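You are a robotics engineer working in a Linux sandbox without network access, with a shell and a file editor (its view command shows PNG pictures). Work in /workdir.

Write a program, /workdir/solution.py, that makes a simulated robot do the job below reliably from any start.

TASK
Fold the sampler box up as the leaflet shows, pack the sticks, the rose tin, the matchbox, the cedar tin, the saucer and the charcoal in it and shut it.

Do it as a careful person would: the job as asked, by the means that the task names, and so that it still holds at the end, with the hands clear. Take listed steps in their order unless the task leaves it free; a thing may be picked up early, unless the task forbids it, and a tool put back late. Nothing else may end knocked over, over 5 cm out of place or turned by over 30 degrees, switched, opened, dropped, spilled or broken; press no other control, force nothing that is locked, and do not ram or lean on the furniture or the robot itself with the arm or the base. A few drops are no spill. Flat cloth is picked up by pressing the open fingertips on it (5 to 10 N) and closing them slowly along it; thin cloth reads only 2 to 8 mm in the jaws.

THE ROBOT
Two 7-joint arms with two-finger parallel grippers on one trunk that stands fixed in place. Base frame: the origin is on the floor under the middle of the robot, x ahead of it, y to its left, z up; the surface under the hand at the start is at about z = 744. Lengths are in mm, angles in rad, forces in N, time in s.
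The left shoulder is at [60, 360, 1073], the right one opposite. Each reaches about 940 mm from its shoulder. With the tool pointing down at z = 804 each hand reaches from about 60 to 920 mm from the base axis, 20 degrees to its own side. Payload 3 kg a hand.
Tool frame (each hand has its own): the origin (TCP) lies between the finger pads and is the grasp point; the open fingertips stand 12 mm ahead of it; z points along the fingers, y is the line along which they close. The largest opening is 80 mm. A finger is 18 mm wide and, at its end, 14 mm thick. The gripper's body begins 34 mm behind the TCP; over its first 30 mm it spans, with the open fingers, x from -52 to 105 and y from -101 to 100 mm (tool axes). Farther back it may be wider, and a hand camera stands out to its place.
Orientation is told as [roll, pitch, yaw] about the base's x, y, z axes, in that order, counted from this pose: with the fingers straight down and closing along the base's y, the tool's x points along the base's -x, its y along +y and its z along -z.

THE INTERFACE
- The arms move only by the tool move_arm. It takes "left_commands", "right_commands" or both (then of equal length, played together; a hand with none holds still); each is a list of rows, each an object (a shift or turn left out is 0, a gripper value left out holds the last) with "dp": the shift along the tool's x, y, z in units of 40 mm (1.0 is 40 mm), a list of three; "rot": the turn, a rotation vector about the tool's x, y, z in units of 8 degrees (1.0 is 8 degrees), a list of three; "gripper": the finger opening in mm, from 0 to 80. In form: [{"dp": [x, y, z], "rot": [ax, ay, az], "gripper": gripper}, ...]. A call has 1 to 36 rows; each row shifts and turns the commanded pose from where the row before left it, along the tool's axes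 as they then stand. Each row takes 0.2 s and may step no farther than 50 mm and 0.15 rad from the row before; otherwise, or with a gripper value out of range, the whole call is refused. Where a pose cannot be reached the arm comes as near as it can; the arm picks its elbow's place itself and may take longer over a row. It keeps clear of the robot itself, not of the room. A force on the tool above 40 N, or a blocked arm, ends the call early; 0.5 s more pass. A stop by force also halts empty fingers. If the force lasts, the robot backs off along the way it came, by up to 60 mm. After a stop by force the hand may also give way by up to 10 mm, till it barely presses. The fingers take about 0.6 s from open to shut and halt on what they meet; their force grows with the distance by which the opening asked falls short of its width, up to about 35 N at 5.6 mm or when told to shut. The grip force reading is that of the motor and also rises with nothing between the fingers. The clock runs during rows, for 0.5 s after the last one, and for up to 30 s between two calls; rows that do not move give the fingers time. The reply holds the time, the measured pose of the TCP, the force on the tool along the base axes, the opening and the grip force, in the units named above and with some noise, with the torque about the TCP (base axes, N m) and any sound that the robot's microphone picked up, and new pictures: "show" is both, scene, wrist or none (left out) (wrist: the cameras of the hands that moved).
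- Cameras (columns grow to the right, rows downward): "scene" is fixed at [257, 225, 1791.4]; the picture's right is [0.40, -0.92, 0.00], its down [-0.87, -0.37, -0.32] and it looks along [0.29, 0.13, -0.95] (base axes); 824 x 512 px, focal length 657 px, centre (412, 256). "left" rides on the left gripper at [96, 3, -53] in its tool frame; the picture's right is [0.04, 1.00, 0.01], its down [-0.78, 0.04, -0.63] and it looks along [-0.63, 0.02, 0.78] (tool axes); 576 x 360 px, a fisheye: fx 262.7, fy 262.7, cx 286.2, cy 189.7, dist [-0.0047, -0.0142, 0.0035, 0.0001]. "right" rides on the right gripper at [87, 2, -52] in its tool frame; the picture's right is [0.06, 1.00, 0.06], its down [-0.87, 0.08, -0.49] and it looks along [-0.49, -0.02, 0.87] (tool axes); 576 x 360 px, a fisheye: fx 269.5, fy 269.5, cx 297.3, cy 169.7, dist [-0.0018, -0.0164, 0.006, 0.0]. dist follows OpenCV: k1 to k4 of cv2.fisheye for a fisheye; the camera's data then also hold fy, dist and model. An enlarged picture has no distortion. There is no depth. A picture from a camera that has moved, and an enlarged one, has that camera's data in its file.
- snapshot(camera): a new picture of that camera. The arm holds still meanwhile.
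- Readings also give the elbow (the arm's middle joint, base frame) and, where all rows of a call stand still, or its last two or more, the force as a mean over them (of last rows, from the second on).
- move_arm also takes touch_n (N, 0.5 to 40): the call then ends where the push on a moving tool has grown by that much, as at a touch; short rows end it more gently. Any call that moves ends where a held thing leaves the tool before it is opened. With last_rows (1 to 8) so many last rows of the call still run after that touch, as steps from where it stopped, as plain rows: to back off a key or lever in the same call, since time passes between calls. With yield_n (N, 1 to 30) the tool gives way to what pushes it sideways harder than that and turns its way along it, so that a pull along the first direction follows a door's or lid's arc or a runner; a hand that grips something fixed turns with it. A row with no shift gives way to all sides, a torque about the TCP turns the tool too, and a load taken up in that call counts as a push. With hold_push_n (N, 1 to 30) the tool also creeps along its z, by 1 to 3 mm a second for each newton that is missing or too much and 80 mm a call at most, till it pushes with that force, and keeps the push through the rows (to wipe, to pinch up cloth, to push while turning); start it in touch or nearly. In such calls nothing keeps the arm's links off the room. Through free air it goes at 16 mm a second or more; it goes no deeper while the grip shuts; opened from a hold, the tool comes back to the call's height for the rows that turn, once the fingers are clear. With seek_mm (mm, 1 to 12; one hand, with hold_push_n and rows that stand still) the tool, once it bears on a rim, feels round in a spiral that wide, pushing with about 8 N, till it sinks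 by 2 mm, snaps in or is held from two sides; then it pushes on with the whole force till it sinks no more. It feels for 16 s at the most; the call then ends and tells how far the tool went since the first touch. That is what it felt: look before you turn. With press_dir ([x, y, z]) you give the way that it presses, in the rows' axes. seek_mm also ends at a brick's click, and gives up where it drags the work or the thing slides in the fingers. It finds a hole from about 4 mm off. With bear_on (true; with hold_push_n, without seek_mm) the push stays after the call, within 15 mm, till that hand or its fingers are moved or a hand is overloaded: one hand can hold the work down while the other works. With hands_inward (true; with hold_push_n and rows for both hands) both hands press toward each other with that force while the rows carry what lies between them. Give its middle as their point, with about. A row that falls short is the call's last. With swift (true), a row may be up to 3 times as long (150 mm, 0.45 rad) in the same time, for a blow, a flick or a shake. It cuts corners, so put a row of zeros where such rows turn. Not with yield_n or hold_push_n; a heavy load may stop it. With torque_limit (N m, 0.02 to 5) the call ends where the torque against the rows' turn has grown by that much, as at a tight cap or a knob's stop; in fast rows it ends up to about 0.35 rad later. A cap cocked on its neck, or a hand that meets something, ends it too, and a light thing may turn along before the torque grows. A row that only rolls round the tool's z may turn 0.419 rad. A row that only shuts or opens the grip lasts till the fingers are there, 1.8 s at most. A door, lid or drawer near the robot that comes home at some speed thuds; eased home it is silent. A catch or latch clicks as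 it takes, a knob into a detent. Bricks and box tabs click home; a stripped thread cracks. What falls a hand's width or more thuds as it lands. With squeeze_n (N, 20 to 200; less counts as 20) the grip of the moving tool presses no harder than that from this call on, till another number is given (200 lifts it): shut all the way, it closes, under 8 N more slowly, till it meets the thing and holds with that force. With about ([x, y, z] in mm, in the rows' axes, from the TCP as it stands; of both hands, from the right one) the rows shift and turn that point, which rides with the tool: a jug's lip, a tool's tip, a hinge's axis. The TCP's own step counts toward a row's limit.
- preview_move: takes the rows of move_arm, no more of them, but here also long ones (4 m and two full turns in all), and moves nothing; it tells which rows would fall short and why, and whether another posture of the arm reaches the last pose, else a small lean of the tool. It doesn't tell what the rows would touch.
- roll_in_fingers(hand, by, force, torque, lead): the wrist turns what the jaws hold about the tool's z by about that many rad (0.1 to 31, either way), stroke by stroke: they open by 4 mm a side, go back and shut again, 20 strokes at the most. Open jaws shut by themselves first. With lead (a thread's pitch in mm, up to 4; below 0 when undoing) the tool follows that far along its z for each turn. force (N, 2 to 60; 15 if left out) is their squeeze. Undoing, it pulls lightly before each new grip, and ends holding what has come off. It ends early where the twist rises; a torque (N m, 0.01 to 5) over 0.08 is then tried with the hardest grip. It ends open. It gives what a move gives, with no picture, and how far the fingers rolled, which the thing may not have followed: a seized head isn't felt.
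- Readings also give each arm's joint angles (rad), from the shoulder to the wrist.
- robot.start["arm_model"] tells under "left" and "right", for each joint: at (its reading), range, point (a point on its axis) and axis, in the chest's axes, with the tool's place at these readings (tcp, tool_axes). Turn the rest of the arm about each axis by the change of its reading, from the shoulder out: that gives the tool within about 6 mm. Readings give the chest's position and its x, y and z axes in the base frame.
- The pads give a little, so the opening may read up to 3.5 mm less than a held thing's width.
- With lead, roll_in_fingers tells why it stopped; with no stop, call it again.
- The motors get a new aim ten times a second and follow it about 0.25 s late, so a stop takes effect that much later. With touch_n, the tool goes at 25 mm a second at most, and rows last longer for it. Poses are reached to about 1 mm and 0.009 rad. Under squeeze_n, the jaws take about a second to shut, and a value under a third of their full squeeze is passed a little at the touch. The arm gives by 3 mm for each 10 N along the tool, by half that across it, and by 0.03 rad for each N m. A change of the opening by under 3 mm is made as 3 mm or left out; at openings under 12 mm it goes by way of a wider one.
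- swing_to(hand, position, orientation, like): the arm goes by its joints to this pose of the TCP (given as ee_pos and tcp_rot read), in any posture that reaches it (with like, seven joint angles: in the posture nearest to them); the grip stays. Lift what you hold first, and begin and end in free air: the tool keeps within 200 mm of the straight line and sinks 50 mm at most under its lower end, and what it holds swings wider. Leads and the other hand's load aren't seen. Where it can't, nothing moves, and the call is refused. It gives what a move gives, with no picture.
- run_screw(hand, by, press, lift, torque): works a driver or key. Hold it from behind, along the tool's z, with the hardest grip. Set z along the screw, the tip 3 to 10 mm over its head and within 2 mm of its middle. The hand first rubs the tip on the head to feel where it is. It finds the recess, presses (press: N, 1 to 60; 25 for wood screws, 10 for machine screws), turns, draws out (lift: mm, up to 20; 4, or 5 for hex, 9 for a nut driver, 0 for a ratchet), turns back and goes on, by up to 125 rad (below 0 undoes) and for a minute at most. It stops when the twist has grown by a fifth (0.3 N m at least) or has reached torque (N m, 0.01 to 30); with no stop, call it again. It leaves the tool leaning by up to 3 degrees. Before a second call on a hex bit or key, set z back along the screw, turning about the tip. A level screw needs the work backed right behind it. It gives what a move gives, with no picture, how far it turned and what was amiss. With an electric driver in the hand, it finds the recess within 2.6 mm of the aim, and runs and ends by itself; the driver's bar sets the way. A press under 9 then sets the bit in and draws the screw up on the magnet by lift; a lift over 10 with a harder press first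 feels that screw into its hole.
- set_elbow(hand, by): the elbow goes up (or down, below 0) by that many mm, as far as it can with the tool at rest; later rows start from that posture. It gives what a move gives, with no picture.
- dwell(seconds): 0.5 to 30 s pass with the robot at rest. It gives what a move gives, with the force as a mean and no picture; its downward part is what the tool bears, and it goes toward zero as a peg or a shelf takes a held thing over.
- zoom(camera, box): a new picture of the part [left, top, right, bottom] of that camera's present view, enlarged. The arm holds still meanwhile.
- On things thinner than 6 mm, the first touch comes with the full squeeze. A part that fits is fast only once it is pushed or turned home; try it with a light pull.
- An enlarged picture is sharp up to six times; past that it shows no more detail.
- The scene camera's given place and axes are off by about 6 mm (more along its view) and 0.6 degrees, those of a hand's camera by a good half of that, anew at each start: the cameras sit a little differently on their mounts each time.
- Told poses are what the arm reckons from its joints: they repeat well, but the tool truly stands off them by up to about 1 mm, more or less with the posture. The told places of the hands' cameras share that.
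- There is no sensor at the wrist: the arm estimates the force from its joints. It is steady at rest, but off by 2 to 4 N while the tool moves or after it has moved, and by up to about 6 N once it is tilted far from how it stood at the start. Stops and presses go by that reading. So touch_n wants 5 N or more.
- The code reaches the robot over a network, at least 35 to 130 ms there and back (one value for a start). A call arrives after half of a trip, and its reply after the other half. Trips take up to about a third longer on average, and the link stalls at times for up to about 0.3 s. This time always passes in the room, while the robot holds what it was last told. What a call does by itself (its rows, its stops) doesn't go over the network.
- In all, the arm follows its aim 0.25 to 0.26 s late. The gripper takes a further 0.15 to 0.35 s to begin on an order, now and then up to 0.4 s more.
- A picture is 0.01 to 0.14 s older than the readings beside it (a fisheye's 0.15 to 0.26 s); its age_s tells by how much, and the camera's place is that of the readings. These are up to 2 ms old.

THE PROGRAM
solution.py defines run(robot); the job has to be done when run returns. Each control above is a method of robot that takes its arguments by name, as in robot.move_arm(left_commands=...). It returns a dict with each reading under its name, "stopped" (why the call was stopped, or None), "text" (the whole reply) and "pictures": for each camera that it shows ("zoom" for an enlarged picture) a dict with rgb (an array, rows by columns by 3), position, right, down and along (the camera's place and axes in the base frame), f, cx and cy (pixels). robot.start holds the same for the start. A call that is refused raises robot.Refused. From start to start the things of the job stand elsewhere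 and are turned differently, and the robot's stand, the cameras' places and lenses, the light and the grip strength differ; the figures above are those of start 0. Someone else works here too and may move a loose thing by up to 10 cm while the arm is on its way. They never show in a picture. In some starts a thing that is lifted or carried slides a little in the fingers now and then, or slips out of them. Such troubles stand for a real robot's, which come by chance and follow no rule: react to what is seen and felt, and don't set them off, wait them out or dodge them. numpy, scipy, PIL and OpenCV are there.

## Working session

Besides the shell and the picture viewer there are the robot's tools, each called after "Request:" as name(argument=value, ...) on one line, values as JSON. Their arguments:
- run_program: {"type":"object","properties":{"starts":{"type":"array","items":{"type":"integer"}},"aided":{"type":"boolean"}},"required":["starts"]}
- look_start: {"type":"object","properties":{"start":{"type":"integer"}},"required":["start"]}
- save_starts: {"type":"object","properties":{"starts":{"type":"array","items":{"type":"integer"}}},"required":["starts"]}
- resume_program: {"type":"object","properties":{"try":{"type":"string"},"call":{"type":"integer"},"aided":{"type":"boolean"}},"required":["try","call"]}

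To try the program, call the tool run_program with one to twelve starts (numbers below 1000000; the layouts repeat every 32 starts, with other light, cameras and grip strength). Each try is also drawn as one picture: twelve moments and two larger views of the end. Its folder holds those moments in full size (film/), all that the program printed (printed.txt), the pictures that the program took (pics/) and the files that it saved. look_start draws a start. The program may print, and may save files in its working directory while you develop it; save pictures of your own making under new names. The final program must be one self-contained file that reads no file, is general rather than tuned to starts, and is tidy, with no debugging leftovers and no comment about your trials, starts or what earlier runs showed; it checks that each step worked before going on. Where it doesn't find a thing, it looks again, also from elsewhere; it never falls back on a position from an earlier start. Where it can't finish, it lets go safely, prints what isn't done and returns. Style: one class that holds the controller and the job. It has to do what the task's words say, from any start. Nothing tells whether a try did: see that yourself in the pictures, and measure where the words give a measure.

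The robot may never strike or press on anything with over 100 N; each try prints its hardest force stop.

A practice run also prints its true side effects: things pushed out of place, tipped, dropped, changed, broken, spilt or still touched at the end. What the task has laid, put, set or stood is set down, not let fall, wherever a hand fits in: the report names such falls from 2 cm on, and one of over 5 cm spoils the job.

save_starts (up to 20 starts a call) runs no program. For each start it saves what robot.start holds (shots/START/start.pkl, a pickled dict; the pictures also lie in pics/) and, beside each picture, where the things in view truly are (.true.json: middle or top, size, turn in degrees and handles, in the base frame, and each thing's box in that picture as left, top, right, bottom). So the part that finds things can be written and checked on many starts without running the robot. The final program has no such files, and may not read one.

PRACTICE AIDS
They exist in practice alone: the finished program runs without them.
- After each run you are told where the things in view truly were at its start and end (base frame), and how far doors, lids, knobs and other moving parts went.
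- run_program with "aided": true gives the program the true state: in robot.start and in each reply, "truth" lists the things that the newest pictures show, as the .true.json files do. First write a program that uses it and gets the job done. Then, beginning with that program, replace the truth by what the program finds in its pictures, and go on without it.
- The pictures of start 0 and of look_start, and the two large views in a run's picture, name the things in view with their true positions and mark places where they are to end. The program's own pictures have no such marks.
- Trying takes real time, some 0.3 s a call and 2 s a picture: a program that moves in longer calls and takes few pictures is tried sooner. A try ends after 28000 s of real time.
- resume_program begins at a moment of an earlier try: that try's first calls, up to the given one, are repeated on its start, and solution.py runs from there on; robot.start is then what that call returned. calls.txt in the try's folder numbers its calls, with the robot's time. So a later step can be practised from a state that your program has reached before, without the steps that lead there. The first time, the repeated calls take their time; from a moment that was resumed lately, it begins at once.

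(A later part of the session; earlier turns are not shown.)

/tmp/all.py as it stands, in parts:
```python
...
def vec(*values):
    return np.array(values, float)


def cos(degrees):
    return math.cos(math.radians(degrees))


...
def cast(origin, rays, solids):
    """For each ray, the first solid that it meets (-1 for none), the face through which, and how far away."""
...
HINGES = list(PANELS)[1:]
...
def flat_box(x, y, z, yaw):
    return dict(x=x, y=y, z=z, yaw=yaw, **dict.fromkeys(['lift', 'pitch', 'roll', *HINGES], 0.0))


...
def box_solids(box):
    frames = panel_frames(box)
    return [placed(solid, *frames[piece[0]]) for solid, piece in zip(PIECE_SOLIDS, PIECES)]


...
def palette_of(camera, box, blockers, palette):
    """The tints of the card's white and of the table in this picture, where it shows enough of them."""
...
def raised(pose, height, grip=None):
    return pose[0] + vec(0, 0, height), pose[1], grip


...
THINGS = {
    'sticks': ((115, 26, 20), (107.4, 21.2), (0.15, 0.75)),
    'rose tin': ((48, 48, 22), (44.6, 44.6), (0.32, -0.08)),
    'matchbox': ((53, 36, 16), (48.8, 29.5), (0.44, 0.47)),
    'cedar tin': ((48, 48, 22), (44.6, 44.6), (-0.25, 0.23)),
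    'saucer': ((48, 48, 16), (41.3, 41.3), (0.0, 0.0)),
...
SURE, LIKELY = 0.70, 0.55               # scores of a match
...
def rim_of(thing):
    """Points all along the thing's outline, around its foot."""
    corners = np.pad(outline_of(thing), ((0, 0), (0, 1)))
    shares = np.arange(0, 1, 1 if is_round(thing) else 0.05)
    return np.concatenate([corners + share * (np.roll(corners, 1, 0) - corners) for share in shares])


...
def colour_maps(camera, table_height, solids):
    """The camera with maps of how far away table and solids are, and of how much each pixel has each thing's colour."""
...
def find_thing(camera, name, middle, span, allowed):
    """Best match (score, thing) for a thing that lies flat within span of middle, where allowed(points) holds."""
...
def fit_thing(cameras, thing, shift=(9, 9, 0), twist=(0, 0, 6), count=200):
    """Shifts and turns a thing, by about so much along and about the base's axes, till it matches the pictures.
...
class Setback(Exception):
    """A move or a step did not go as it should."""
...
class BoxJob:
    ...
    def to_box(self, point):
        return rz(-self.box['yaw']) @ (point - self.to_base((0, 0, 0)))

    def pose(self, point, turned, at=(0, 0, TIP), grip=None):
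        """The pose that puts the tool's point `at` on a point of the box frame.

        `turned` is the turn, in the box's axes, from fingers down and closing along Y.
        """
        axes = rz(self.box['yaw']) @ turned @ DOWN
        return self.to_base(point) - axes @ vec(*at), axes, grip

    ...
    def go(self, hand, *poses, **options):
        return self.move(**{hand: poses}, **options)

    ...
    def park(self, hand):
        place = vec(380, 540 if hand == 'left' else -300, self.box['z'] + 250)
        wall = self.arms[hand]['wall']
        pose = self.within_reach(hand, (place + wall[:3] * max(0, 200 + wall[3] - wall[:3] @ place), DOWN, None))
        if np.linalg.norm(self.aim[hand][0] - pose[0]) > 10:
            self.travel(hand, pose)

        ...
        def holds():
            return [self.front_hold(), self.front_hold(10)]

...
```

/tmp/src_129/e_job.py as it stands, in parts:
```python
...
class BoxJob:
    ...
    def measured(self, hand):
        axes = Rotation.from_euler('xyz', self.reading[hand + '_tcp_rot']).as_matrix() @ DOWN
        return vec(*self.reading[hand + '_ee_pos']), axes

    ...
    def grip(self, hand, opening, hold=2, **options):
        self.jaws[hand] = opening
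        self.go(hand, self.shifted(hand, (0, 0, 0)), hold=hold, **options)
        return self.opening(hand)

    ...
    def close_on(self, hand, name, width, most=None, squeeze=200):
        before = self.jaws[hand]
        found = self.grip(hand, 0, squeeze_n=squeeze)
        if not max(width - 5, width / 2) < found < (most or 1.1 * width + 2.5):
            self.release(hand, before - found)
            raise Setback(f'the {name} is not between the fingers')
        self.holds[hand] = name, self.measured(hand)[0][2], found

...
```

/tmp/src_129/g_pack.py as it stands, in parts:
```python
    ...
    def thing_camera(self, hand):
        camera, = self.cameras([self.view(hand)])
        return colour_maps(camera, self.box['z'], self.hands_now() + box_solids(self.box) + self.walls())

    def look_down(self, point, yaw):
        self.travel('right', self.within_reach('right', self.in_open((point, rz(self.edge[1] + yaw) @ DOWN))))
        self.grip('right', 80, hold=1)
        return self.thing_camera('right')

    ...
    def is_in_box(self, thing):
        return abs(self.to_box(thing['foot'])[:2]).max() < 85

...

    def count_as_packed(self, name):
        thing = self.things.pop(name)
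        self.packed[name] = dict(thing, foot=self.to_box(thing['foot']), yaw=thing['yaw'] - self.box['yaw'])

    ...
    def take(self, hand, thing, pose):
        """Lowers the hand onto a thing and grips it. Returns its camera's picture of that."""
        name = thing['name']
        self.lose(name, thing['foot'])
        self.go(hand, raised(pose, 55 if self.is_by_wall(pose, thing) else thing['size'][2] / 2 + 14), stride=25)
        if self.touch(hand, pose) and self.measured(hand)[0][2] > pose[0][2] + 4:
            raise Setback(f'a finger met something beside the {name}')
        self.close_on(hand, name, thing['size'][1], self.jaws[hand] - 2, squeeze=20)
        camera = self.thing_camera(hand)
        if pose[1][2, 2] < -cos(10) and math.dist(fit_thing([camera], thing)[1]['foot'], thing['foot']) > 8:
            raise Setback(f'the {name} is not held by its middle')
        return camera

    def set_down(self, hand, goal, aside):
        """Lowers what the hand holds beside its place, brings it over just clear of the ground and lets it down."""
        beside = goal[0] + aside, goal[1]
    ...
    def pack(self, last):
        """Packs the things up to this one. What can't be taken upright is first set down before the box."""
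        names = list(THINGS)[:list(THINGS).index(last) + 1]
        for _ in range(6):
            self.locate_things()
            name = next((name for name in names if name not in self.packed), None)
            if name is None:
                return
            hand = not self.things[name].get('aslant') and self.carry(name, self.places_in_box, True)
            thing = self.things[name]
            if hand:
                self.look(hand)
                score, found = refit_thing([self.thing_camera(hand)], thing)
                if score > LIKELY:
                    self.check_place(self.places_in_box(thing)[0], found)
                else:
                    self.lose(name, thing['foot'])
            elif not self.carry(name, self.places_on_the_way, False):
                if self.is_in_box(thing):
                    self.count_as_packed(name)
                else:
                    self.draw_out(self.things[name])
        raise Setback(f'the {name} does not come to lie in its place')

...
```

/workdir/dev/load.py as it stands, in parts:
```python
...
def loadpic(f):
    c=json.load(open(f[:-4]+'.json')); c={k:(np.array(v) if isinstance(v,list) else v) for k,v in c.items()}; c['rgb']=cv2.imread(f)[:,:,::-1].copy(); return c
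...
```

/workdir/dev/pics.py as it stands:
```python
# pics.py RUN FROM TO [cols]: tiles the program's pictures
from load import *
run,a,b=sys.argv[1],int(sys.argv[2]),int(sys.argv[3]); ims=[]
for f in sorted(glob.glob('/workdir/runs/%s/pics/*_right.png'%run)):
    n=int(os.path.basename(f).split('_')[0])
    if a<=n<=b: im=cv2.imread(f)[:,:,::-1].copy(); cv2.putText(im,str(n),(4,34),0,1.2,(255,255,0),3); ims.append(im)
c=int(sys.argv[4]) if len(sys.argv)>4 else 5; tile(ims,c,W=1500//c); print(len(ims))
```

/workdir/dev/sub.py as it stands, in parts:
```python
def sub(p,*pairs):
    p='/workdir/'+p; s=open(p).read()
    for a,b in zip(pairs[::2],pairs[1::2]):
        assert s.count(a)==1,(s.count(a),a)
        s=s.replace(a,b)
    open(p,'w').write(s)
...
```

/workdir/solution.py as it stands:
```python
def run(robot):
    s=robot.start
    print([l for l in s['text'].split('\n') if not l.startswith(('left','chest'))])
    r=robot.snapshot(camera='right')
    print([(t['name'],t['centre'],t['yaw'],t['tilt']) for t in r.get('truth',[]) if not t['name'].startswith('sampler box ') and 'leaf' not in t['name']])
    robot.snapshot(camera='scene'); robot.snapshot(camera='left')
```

```bash
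cd /workdir; dev/py <<'EOF'
from sub import *
sub('src/e_job.py','''        before = self.jaws[hand]
        found = self.grip(hand, 0, squeeze_n=squeeze)
''','''        """Shuts the jaws. They count as holding from the outset, since they may grip even if the call is stopped."""
        before, height = self.jaws[hand], self.measured(hand)[0][2]
        self.holds[hand] = name, height, width
        found = self.grip(hand, 0, squeeze_n=squeeze)
''')
EOF
dev/build final; sed -n '/^def find_thing/,/^def grain/p' src/d_things.py; ls runs/129_start563/pics | grep png | sed 's/.png//; s/_right/r/; s/_left/l/; s/_scene/s/' | tail -42 | tr '\n' ' '; cd dev; python3 pics.py 129_start563 490 570 5
```

```text
def find_thing(camera, name, middle, span, allowed):
    """Best match (score, thing) for a thing that lies flat within span of middle, where allowed(points) holds."""
    size, cell = THINGS[name][0], 2.0
    half = int(size[0] / 2 / cell) + 12
    steps = np.arange(-span - half * cell, span + half * cell + 1, cell)
    grid = middle + np.stack([*np.meshgrid(steps, steps), np.full((len(steps),) * 2, size[2] / 2)], -1)
    like = np.nan_to_num(seen_at(camera, camera['likeness'][name], grid), nan=0.15)
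    feet = grid[half:-half, half:-half] - vec(0, 0, size[2] / 2)
    things = [dict(name=name, size=size, yaw=yaw) for yaw in range(0, 1 if size[0] == size[1] else 180, 5)]

    def pattern(thing):
        shapes = np.zeros((3, 2 * half + 1, 2 * half + 1), np.float32)
        for shape, margin in zip(shapes, (0, 7, 17)):
            cv2.fillPoly(shape, [np.int32(16 * (outline_of(thing, margin) / cell + half))], 1.0, shift=4)
        ring = shapes[2] - shapes[1]
        return shapes[0] / shapes[0].sum() - 1.5 * ring / ring.sum()

    scores = np.array([cv2.matchTemplate(like, pattern(thing), cv2.TM_CCORR) for thing in things]) * allowed(feet)
    best = (0.0, None)
    for _ in range(3):
        if best[0] < SURE and scores.max() > 0.05:
            k, row, column = np.unravel_index(scores.argmax(), scores.shape)
            score, thing = fit_thing([camera], dict(things[k], foot=feet[row, column]), twist=(0, 0, 50), count=400)
            best = best_of(best, (score - 0.1 + scores.max() / 6, thing))
            scores[:, gap_to(thing, feet) < 20] = 0
    return best


def shape_of(name):
    """Points around a thing's middle: those that fill it, and those along its edges and the frame on its top.

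    The latter come with their directions and with the normals of the two faces that meet there.
    """
    size, frame, _ = THINGS[name]
    up = vec(0, 0, 1)
    filling = lattice(*[np.linspace(-0.42, 0.42, int(side / 9) + 1) * side for side in size])
    edges = []
    for outline, face in ((size, up), (size, -up), (frame, up)):
        corners = np.pad(outline_of(dict(size=outline, yaw=0)), ((0, 0), (0, 1))) + face * size[2] / 2
        for a, b in zip(corners, np.roll(corners, -1, 0)):
            way, count = (b - a) / np.linalg.norm(b - a), max(1, int(np.linalg.norm(b - a) / 4))
            edges += [(a + (b - a) * (k + 0.5) / count, way, face, np.cross(way, up) if outline is size else up) for k in range(count)]
    return filling[gap_to(dict(size=size, yaw=0, foot=np.zeros(3)), filling) <= 0], np.array(edges).transpose(1, 0, 2)


def match_thing(camera, name, middles, axes, probe):
    """For many poses of a thing: how much its points have its colour, and how clear its edges are, `probe` to either side."""
    filling, edges = SHAPES[name]
    turned = axes.transpose(0, 2, 1)
    colour = seen_at(camera, camera['likeness'][name], middles[:, None] + filling @ turned)
    points, ways, *normals = edges[:, None] @ turned
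    points = points + middles[:, None]
    toward = camera['position'] - points
    toward /= np.linalg.norm(toward, axis=-1, keepdims=True)
    probe = np.cross(ways, toward) * max(probe, 1.2 * np.linalg.norm(camera['position'] - middles[0]) / camera['f'])
    on_edge = seen_at(camera, camera['colour'], points)
    contrast = sum(np.linalg.norm(sample(camera['colour'], project(camera, points + side * probe)) - on_edge, axis=-1)
                   for side in (-1, 1))
    contrast[(normals * toward).sum(-1).max(0) < 0.1] = np.nan
    return colour, contrast / (contrast + 0.25)


def fit_thing(cameras, thing, shift=(9, 9, 0), twist=(0, 0, 6), count=200):
    """Shifts and turns a thing, by about so much along and about the base's axes, till it matches the pictures.

    Returns the match's score and the thing.
    """
    chance = np.random.default_rng(0)
    middles = (thing['foot'] + vec(0, 0, thing['size'][2] / 2))[None]
    axes = (rz(thing['yaw']) @ thing.get('tilt', np.eye(3)))[None]
    for scale in np.geomspace(1, 0.3 / max(shift), 6 + count // 100):
        steps = scale * chance.normal(size=(2, count, 3)) * (np.arange(count) >= len(middles))[:, None]
        middles = np.resize(middles, (count, 3)) + steps[0] * shift
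        axes = rotation(np.radians(steps[1] * twist)) @ np.resize(axes, (count, 3, 3))
        probe = min(0.3 * scale * max(shift), 3)
        colour, clarity = map(np.hstack, zip(*[match_thing(camera, thing['name'], middles, axes, probe) for camera in cameras]))
        colour, clarity = np.nan_to_num(colour, nan=0.3).mean(1), np.nansum(clarity, 1) / (np.isfinite(clarity).sum(1) + 15)
        best = np.argsort(-clarity - (0.15 + scale) * colour)[:count // 20]
        middles, axes = middles[best], axes[best]
    return 0.1 + (clarity + colour / 6)[best[0]], standing(thing['name'], middles[0], axes[0])


def refit_thing(cameras, thing):
    """Like fit_thing, but a thing that is still in its place is believed more readily."""
    score, found = fit_thing(cameras, thing)
    return score + 0.1 * (math.dist(found['foot'], thing['foot']) < 7), found


def standing(name, middle, axes):
    """The thing in this pose or, where it doesn't lie flat, an upright block around it that is level across."""
    thing = dict(name=name, size=THINGS[name][0], yaw=0)
    yaw = bearing(axes[:, 0])
    if abs(axes[2, 2]) < cos(12):
        ways = [np.cross(axes[:, 2], (0, 0, 1))] if is_round(thing) else axes.T[vec(*thing['size']) < 60][::-1]
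        yaw = bearing(min(ways, key=lambda way: max(abs(way[2]), 0.2))) - 90
        tilt = rz(-yaw) @ axes
        rim = np.vstack([rim_of(thing) + vec(0, 0, side * thing['size'][2] / 2) for side in (-1, 1)])
        thing.update(size=tuple(np.ptp(rim @ tilt.T, axis=0)), tilt=tilt, aslant=abs(axes[2]).max() < cos(12))
    return dict(thing, yaw=yaw, foot=middle - vec(0, 0, thing['size'][2] / 2))


SHAPES = {name: shape_of(name) for name in THINGS}


def grain(rgb):
460r 462r 464r 473r 474r 478r 482r 484r 486r 494r 495r 500r 504r 506r 516l 517r 522r 525r 528r 531r 535r 546l 547r 551r 554r 557r 561r 565r 575l 576r 580r 583r 587r 590r 594r 604l 605r 610r 613r 616r 619r 623r 17
```

View /workdir/out/a.png

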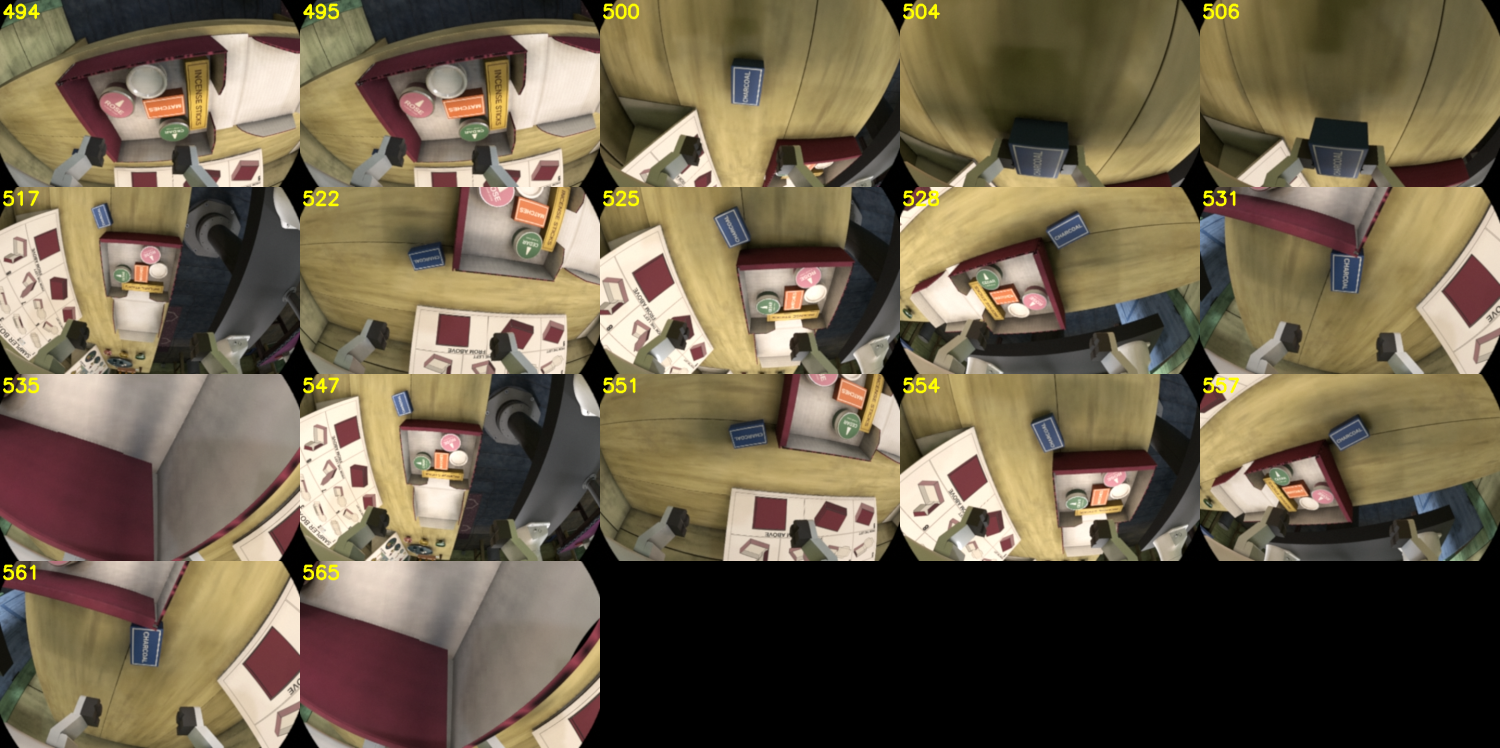

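```bash
cd /workdir; sed -n '/^def cast/,/^def both/p' src/a_model.py; sed -n '/^def colour_maps/,/^def find_thing/p' src/d_things.py; sed -n '/^def slide_of/,/^def find_leaflet/p' src/d_things.py; for r in 220,232 296,307; do sed -n ${r}p runs/129_start563/calls.txt | sed 's/ s move_arm/m/; s/ s snapshot/P/; s/ s swing_to/S/' | tr '\n' ';'; echo; done; sed -n '/def shift_tray/,/^    def [a-z_]*(self/p' src/f_fold.py
```

```text
def cast(origin, rays, solids):
    """For each ray, the first solid that it meets (-1 for none), the face through which, and how far away."""
    first = np.full(len(rays), -1)
    face = np.zeros(len(rays), int)
    depth = np.full(len(rays), np.inf)
    for index, planes in enumerate(solids):
        slope = planes[:, :3] @ rays.T + 1e-12
        reach = (planes[:, 3] - planes[:, :3] @ origin)[:, None] / slope
        entries = np.where(slope < 0, reach, -np.inf)
        entry = entries.max(0)
        hit = (entry < np.where(slope > 0, reach, np.inf).min(0)) & (entry > 0) & (entry < depth)
        first[hit], face[hit], depth[hit] = index, entries[:, hit].argmax(0), entry[hit]
    return first, face, depth


# ---------------------------------------------------------------------------------------------
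# The blank
# ---------------------------------------------------------------------------------------------

def both_sides(half):
def colour_maps(camera, table_height, solids):
    """The camera with maps of how far away table and solids are, and of how much each pixel has each thing's colour."""
    white, wood = camera['palette']
    tints = np.float32([tint for _, _, tint in THINGS.values()] + [wood - white, (0.7, -0.15)])
    tints[0, 1] = tints[-2, 1] + 0.24       # the sticks are told from the table by being yellower
    distance = ((tint_of(log_colour(camera['rgb'], 1.0))[:, :, None] - np.float32(white) - tints) ** 2).sum(-1)
    weights = (distance + 0.004) ** -2.0
    likeness = dict(zip(THINGS, (weights / weights.sum(-1, keepdims=True)).transpose(2, 0, 1).copy()))
    pixels, sight = pixel_grid(camera, 3)
    maps = np.zeros(camera['rgb'].shape, np.float32)
    maps[pixels[:, 1], pixels[:, 0]] = np.transpose(cast(camera['position'], sight, [vec((0, 0, 1, table_height)), *solids]))
    solid, _, depth = cv2.split(cv2.dilate(np.minimum(maps, 2000), np.ones((3, 3))))
    likeness['saucer'][solid > 0] = np.nan  # it is as white as the card, the leaflet and the hands
    return dict(camera, likeness=likeness, depth=cv2.erode(depth, np.ones((5, 5))), colour=log_colour(camera['rgb']))


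def seen_at(camera, image, points):
    """What a map of the camera's holds where it shows these points; NaN where they are hidden."""
    pixels = project(camera, points)
    values = sample(image, pixels)
    values[sample(camera['depth'], pixels) + 8 < np.linalg.norm(points - camera['position'], axis=-1)] = np.nan
    return values


def find_thing(camera, name, middle, span, allowed):
def slide_of(camera, thing, jaw_axis, rgb):
    """How far a held thing has slid, level along the pads and upward, between its camera's picture and a later one."""
    half = vec(*thing['size'][:2]) / 2 + 1
    top = lattice(np.arange(-half[0], half[0] + 0.1), np.arange(-half[1], half[1] + 0.1), (thing['size'][2] - 12,))
    middle = thing['foot'] + vec(0, 0, 12)
    top = top @ rz(thing['yaw']).T
    top = top[gap_to(thing, middle + top) < 1.5]
    then, now = np.nan_to_num(sample(grain(camera['rgb']), project(camera, middle + top[None]))), grain(rgb)
    ways = np.array([np.cross(jaw_axis, (0, 0, 1)), (0, 0, 1)])
    best = np.zeros(3)
    for trials, every in ((lattice(range(-12, 13), range(-14, 3), range(-12, 13, 3)), 7),
                          (lattice(*[np.arange(-1.2, 1.3, 0.4)] * 2, (-1.5, 0, 1.5)), 1)):
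        trials = best + trials
        points = (middle + trials[:, :2] @ ways)[:, None] + top[::every] @ rotation(np.outer(np.radians(trials[:, 2]), jaw_axis))
        match = (np.nan_to_num(sample(now, project(camera, points))) * then[:, ::every]).sum((1, 2)) / (then[:, ::every] ** 2).sum()
        best = trials[(match - abs(trials) @ (0.004, 0.004, 0.003)).argmax()]
    return best, match.max()


def find_leaflet(cameras, edge):
220 370.2m;221 372.4m;222 372.5P;223 372.7P;224 375.8m;225 380.2m;226 381.9m;227 382.0P;228 383.3m;229 384.1m;230 385.2m;231 386.8 s dwell;232 388.6m;
296 481.1m;297 483.3m;298 484.7m;299 486.3m;300 487.5m;301 489.9m;302 490.1P;303 491.9m;304 492.7m;305 493.8m;306 495.4 s dwell;307 497.2m;
    def shift_tray(self, tasks):
        """Slides the tray to a place that suits the tasks, and holds it down there."""
        def holds():
            return [self.front_hold(), self.front_hold(10)]

        goal = self.best_place(lambda: tasks() + [('right', holds())])
        self.pinch('right', 'front wall', 3 * CARD, self.front_hold(), *self.as_if(goal, holds))
        self.go('right', self.front_hold(), stride=3)
        ahead = self.shifted('left', (0, max(self.to_box(vec(goal['x'], goal['y'], 0))[1], 0), 0))
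        self.box = goal
        self.move([ahead], [self.front_hold()], stride=10, twist=2)
        self.go('right', self.front_hold(rise=-5), stride=3, hold=1)
        self.look(*HANDS)

    def raise_back_wall(self):
```

```bash
cd /workdir; dev/py <<'EOF'
from sub import *
sub('src/g_pack.py','''        camera = self.thing_camera(hand)
        if pose[1][2, 2] < -cos(10)''','''        camera = self.thing_camera(hand)
        sights = thing['foot'] + rim_of(thing) / 2 + vec(0, 0, thing['size'][2]) - camera['position']
        if (cast(camera['position'], sights, box_solids(self.box))[2] < 1).any():
            self.go(hand, raised(pose, 34), stride=15, hold=1)      # out from behind the wall that hides it
            camera = self.thing_camera(hand)
            camera['position'] = camera['position'] - vec(0, 0, 34)
        if pose[1][2, 2] < -cos(10)''',
'''                if self.is_in_box(thing):
                    self.count_as_packed(name)
''','''                if self.is_in_box(thing):
                    self.leave_in_box(self.things[name])
''',
'''    def count_as_packed(self, name):
''','''    def leave_in_box(self, thing):
        """Counts a thing that no hand can take up again as packed, if a fresh look is sure that it lies there."""
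        self.park('left')
        cameras = [self.look_down(thing['foot'] + vec(0, 0, 160), yaw) for yaw in (40, 120)]
        if max(fit_thing([camera], thing)[0] for camera in cameras) < SURE:
            del self.things[thing['name']]
            raise Setback(f'the {thing["name"]} is not to be seen in the box')
        self.count_as_packed(thing['name'])

    def count_as_packed(self, name):
''')
EOF
for d in runs/114_start* runs/124_start493; do echo $(basename $d | cut -c10-) $(grep "shift_tray:11" $d/log.txt | sed 's/.*r\[[^]]*\] F\[\([^]]*\)\].*/(\1)/'); done; grep -n -A3 "def front_hold" src/f_fold.py; grep -n "front_hold(rise\|front_hold(-" src/*.py
dev/py <<'EOF'
from load import *
def cams(run,ns,box):
    o=[]
    for n in ns:
        c=loadpic('/workdir/runs/%s/pics/%d_right.png'%(run,n)); p=[vec(0,.03),vec(.12,.28)]
        for _ in range(3): p=palette_of(c,box,[],p)
        c['palette']=p; o.append(colour_maps(c,box['z'],box_solids(box)))
    return o
def made(x,y,z,yaw):
    b=flat_box(x,y,z,yaw); b.update({k:90 for k in HINGES}); b.update({'back wall':1,'lid':2,'flap':55}); return b
b=made(553,-18,732.5,3); C=cams('129_start555',(433,436,439),b); d=dict(name='rose tin',size=THINGS['rose tin'][0],foot=vec(656,-212,732.5),yaw=3)
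G=[find_thing(c,'rose tin',d['foot'],130,lambda p:np.ones(p.shape[:-1]))for c in C]
for s,g in G:
    if g: f=fit_thing(C,g,shift=(9,9,2)); l=fit_thing(C,f[1],(20,20,10),(35,35,40),1000); print('phantom %.2f flat %.2f loose %.2f'%(s,f[0],l[0]),l[1]['foot'].round(),[round(float(fit_thing([c],t)[0]),2) for t in (f[1],l[1]) for c in C])
b=made(475,-115,737.7,-5); C=cams('129_start563',(551,554,557),b)
for n,x,y,yaw in (('sticks',470,-52,-5),('rose tin',447,-155,0),('matchbox',472,-97,-95),('cedar tin',522,-94,0),('saucer',427,-107,0),('charcoal',558,-251,-79)):
    print(n,[round(float(fit_thing([c],dict(name=n,size=THINGS[n][0],foot=vec(x,y,740.7),yaw=yaw))[0]),2) for c in C])
EOF
```

```text
416 (-3 -1 7) (-2 1 11) (-1 2 7) (-2 1 6) (-1 0 6) (-3 1 7) (-1 1 6)
418 (-2 -3 11) (-3 -3 13) (-4 -1 12) (-3 -5 10) (-1 -4 4) (-2 -5 10) (-3 -4 11) (-1 -5 9)
419 (-1 -2 17) (-1 -0 13) (-3 -3 14) (-2 -2 9) (-1 -2 8) (-1 -1 1) (-3 -3 14) (-3 -3 13)
422 (-2 -2 12) (-3 -2 12) (-2 -3 10) (-2 -4 13) (-4 -3 8) (-1 -2 4) (-1 -2 4)
426 (-4 -4 16) (-1 -2 16) (-4 -2 14) (-3 -2 12) (-2 -4 8) (-1 -3 9) (-3 -1 8)
431 (-5 -4 13) (-3 -2 8) (-1 -1 8) (-4 -3 11) (1 -2 8) (-1 -1 6) (-3 -1 8)
434 (-4 -0 10) (-2 0 12) (-4 -0 10) (0 -1 8) (-4 -1 8) (-1 -1 6) (1 2 4)
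435 (-3 -4 14) (-3 -3 13) (1 0 5) (-2 -3 7) (-3 -2 5) (-1 -3 4) (0 -3 3)
436 (-1 -1 9) (-1 0 10) (-0 0 7) (-1 -1 10) (-1 -1 5) (-1 -0 4) (1 1 2)
438 (-4 0 8) (-2 -1 9) (-2 1 5) (-2 1 7) (-1 1 5) (-1 -0 4) (-0 0 4)
442 (-2 -3 13) (-1 -5 13) (-1 -3 8) (-2 -4 9) (-1 -2 4) (-1 -4 5) (-0 -1 2)
443 (-2 -2 12) (-1 -2 9) (-4 -4 12) (-1 -2 10) (-1 -2 9) (-1 -3 10) (0 -3 6)
493 (-5 -2 15) (-3 -1 12) (-5 -1 14) (-3 -1 12) (-3 1 5) (-1 -0 5) (1 1 3)
17:    def front_hold(self, pitch=0, rise=0):
18-        """The right hand on the finished front wall; pitch lifts the lid's end."""
19-        foot = vec(0, -88, 0)
20-        return self.pose(foot + rx(pitch) @ (vec(0, -83.2, 26) - foot) + vec(0, 0, rise), rx(pitch) @ rz(180))
src/f_fold.py:213:            self.travel('right', self.front_hold(rise=60), self.front_hold(rise=-20))
src/f_fold.py:345:        self.go('right', self.front_hold(rise=-5), stride=3, hold=1)
src/f_fold.py:364:        self.move([on_arc(16)], [self.front_hold(rise=-2)], twist=3.5)
src/f_fold.py:421:        self.go('right', self.front_hold(rise=-8), stride=3)
src/f_fold.py:439:        self.go('right', self.front_hold(rise=90), hold=1)
phantom 0.48 flat 0.71 loose 0.74 [623. -80. 720.] [0.62, 0.56, 0.62, 0.61, 0.56, 0.62]
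phantom 0.46 flat 0.68 loose 0.74 [624. -80. 720.] [0.6, 0.57, 0.61, 0.61, 0.56, 0.62]
sticks [0.65, 0.72, 0.75]
rose tin [0.58, 0.64, 0.64]
matchbox [0.73, 0.68, 0.73]
cedar tin [0.71, 0.68, 0.67]
saucer [0.51, 0.5, 0.54]
charcoal [0.82, 0.83, 0.84]
```

```bash
cd /workdir; dev/py <<'EOF'
from sub import *
sub('src/g_pack.py','''        """Counts a thing that no hand can take up again as packed, if a fresh look is sure that it lies there."""
        self.park('left')
        cameras = [self.look_down(thing['foot'] + vec(0, 0, 160), yaw) for yaw in (40, 120)]
        if max(fit_thing([camera], thing)[0] for camera in cameras) < SURE:
''','''        """Counts a thing that no hand can take up again as packed, unless a wall of the box was mistaken for it."""
        x, y, _ = np.transpose([self.to_box(point) for point in thing['foot'] + 0.8 * rim_of(thing)])
        if abs(x).max() > 88 or y.min() < -81:
''')
EOF
dev/build final; sed -n 400,440p src/f_fold.py; sed -n '/== fold_far_wing/,/== fold_near_wing/p' runs/114_start435/log.txt | cut -c1-110 | head -12
```

```text
        """
        _, hinge, outward, _ = PANELS[name]
        hinge, outward = vec(hinge[0], hinge[1] or 228, 0), vec(*outward, 0)
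        yaw = 0 if name == 'flap' else -90
        sign = round(outward @ rz(yaw)[:, 1])

        def fork(out, z, lean, opening=80, finger=-1):
            return self.pose(hinge + out * outward + vec(0, 0, z), turn(np.cross((0, 0, 1), outward), lean) @ rz(yaw),
                             (0, finger * sign * opening / 2, TIP), opening)

        def stroke():
            return [fork(-40, 110, 0), fork(-24, 100, 14), fork(-24, 70, 18), fork(-52, 35, 18), fork(-55, 3, -25, 36), fork(-25, 0, 3, 36, 1),
                    fork(8, 35, 0, 36, 1), fork(-10, 120, 0, 36, 1)]

        self.shift_tray(lambda: [('left', stroke())])
        self.travel('left', *stroke())
        position, axes = panel_frames(self.box)['lid']
        height = self.to_box(position + axes @ (hinge + 40 * outward))[2]
        self.move([fork(-24, 100, 14)], [self.front_hold(float(np.clip(8 - height / 6, 0, 8)))], hold=1)
        self.go('left', fork(-24, 70, 18), fork(-24, 35, 18), stride=20)
        self.go('left', fork(-52, 35, 18), stride=6)
        self.go('right', self.front_hold(rise=-8), stride=3)
        self.go('left', fork(-52, 20, 9), fork(-53, 4, 0), fork(-54, -1, -8), stride=4, hold=1)
        closing = ((68, -15), (57, -22), (46, -25), (36, -25)) if right_over else ((68, -13), (56, -19), (48, -23))
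        for opening, lean in closing:
            self.go('left', fork(-55 if right_over else -53, -3 - 14 * sin(lean), lean, opening), stride=2, twist=2)
        if right_over:
            self.go('left', fork(-56, 3, -15, 36), fork(-59, 3, -5, 36), stride=3, twist=4)
            self.go('left', fork(-25, -1, 3, 36, 1), stride=1, twist=1.2, hold=2)
            self.go('left', fork(-20, 20, 0, 36, 1), fork(8, 35, 0, 36, 1), fork(8, 70, 0, 36, 1), stroke()[-1], stride=20, hold=1)
        else:
            self.go('left', fork(-53, 4, -8), fork(-53, 120, 0), stride=20, hold=1)
        self.look('left', expect={name: 90 if right_over else 56, 'back wall': 2, 'lid': 3})
        self.require(name, 84 if right_over else 40)

    def set_for_packing(self):
        self.shift_tray(self.shutting_strokes)
        self.go('right', self.front_hold(), stride=3)
        self.release('right')
        self.go('right', self.front_hold(rise=90), hold=1)
        self.look(*HANDS)
== fold_far_wing MARK 237 559s
    m #238 shift_tray:7 r[-0 -83 26] F[1 -2 -1] w9.6 c282
    m #239 shift_tray:10 l[0 241 131] F[1 -2 -0] w59.9 r[-0 -83 26] F[-0 -2 -1] w9.6 c284
    m #240 shift_tray:11 r[-0 -83 24] F[-2 -3 7] w9.6 c284
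  L #242 shift_tray:12 0.87 mv[-1 0 -0] err[-0.5 0.6 -0.8] y0.1 NWg=3?
    m #243 withdraw:3 l[-1 241 148] F[1 -0 -1] w59.9 r[1 -83 24] F[-2 -4 11] w9.6 c287
    m #244 travel l[82 228 148] F[0 -1 1] w59.9 [-0.9 1.0 1.4 2.1 -1.1 1.2 -0.6] [301 516 1229]
    m #245 stand_up:22 l[97 228 90] F[1 0 1] w79.9 r[-0 -87 27] F[-2 -1 -2] w9.6 c259
    m #246 stand_up:23 l[96 228 23] F[2 0 2] w79.9 c222
    m #247 stand_up:24 l[69 228 23] F[3 -1 1] w79.9 c224
    m #248 stand_up:25 r[-0 -83 24] F[-4 -6 17] w9.6 c218
    m #249 stand_up:26 l[69 230 8] F[6 6 7] w79.5 r[0 -83 24] F[-3 -5 16] w9.6 c233
```

```bash
cd /workdir && wc -l src/*.py solution.py && diff -u /tmp/solution_129.py solution.py
```

```text
   220 src/a_model.py
   293 src/b_vision.py
   160 src/c_arm.py
   230 src/d_things.py
   391 src/e_job.py
   441 src/f_fold.py
   468 src/g_pack.py
    64 src/h_main.py
  2267 solution.py
  4534 total
--- /tmp/solution_129.py	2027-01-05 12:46:16.552622104 +0000
+++ solution.py	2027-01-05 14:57:12.846706920 +0000
@@ -1058,7 +1058,9 @@
         return bool(self.go(hand, pose, stride=stride, touch_n=force)['stopped'])
 
     def close_on(self, hand, name, width, most=None, squeeze=200):
-        before = self.jaws[hand]
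+        """Shuts the jaws. They count as holding from the outset, since they may grip even if the call is stopped."""
+        before, height = self.jaws[hand], self.measured(hand)[0][2]
+        self.holds[hand] = name, height, width
         found = self.grip(hand, 0, squeeze_n=squeeze)
         if not max(width - 5, width / 2) < found < (most or 1.1 * width + 2.5):
             self.release(hand, before - found)
@@ -1798,6 +1800,14 @@
         if math.dist(thing['foot'], place['foot']) < 7 and abs(x).max() < 76 and y.min() > -73 and not thing.get('aslant'):
             self.count_as_packed(thing['name'])
 
+    def leave_in_box(self, thing):
+        """Counts a thing that no hand can take up again as packed, unless a wall of the box was mistaken for it."""
+        x, y, _ = np.transpose([self.to_box(point) for point in thing['foot'] + 0.8 * rim_of(thing)])
+        if abs(x).max() > 88 or y.min() < -81:
+            del self.things[thing['name']]
+            raise Setback(f'the {thing["name"]} is not to be seen in the box')
+        self.count_as_packed(thing['name'])
+
     def count_as_packed(self, name):
         thing = self.things.pop(name)
         self.packed[name] = dict(thing, foot=self.to_box(thing['foot']), yaw=thing['yaw'] - self.box['yaw'])
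@@ -1977,6 +1987,11 @@
             raise Setback(f'a finger met something beside the {name}')
         self.close_on(hand, name, thing['size'][1], self.jaws[hand] - 2, squeeze=20)
         camera = self.thing_camera(hand)
+        sights = thing['foot'] + rim_of(thing) / 2 + vec(0, 0, thing['size'][2]) - camera['position']
+        if (cast(camera['position'], sights, box_solids(self.box))[2] < 1).any():
+            self.go(hand, raised(pose, 34), stride=15, hold=1)      # out from behind the wall that hides it
+            camera = self.thing_camera(hand)
+            camera['position'] = camera['position'] - vec(0, 0, 34)
         if pose[1][2, 2] < -cos(10) and math.dist(fit_thing([camera], thing)[1]['foot'], thing['foot']) > 8:
             raise Setback(f'the {name} is not held by its middle')
         return camera
@@ -2074,7 +2089,7 @@
                     self.lose(name, thing['foot'])
             elif not self.carry(name, self.places_on_the_way, False):
                 if self.is_in_box(thing):
-                    self.count_as_packed(name)
+                    self.leave_in_box(self.things[name])
                 else:
                     self.draw_out(self.things[name])
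         raise Setback(f'the {name} does not come to lie in its place')
```

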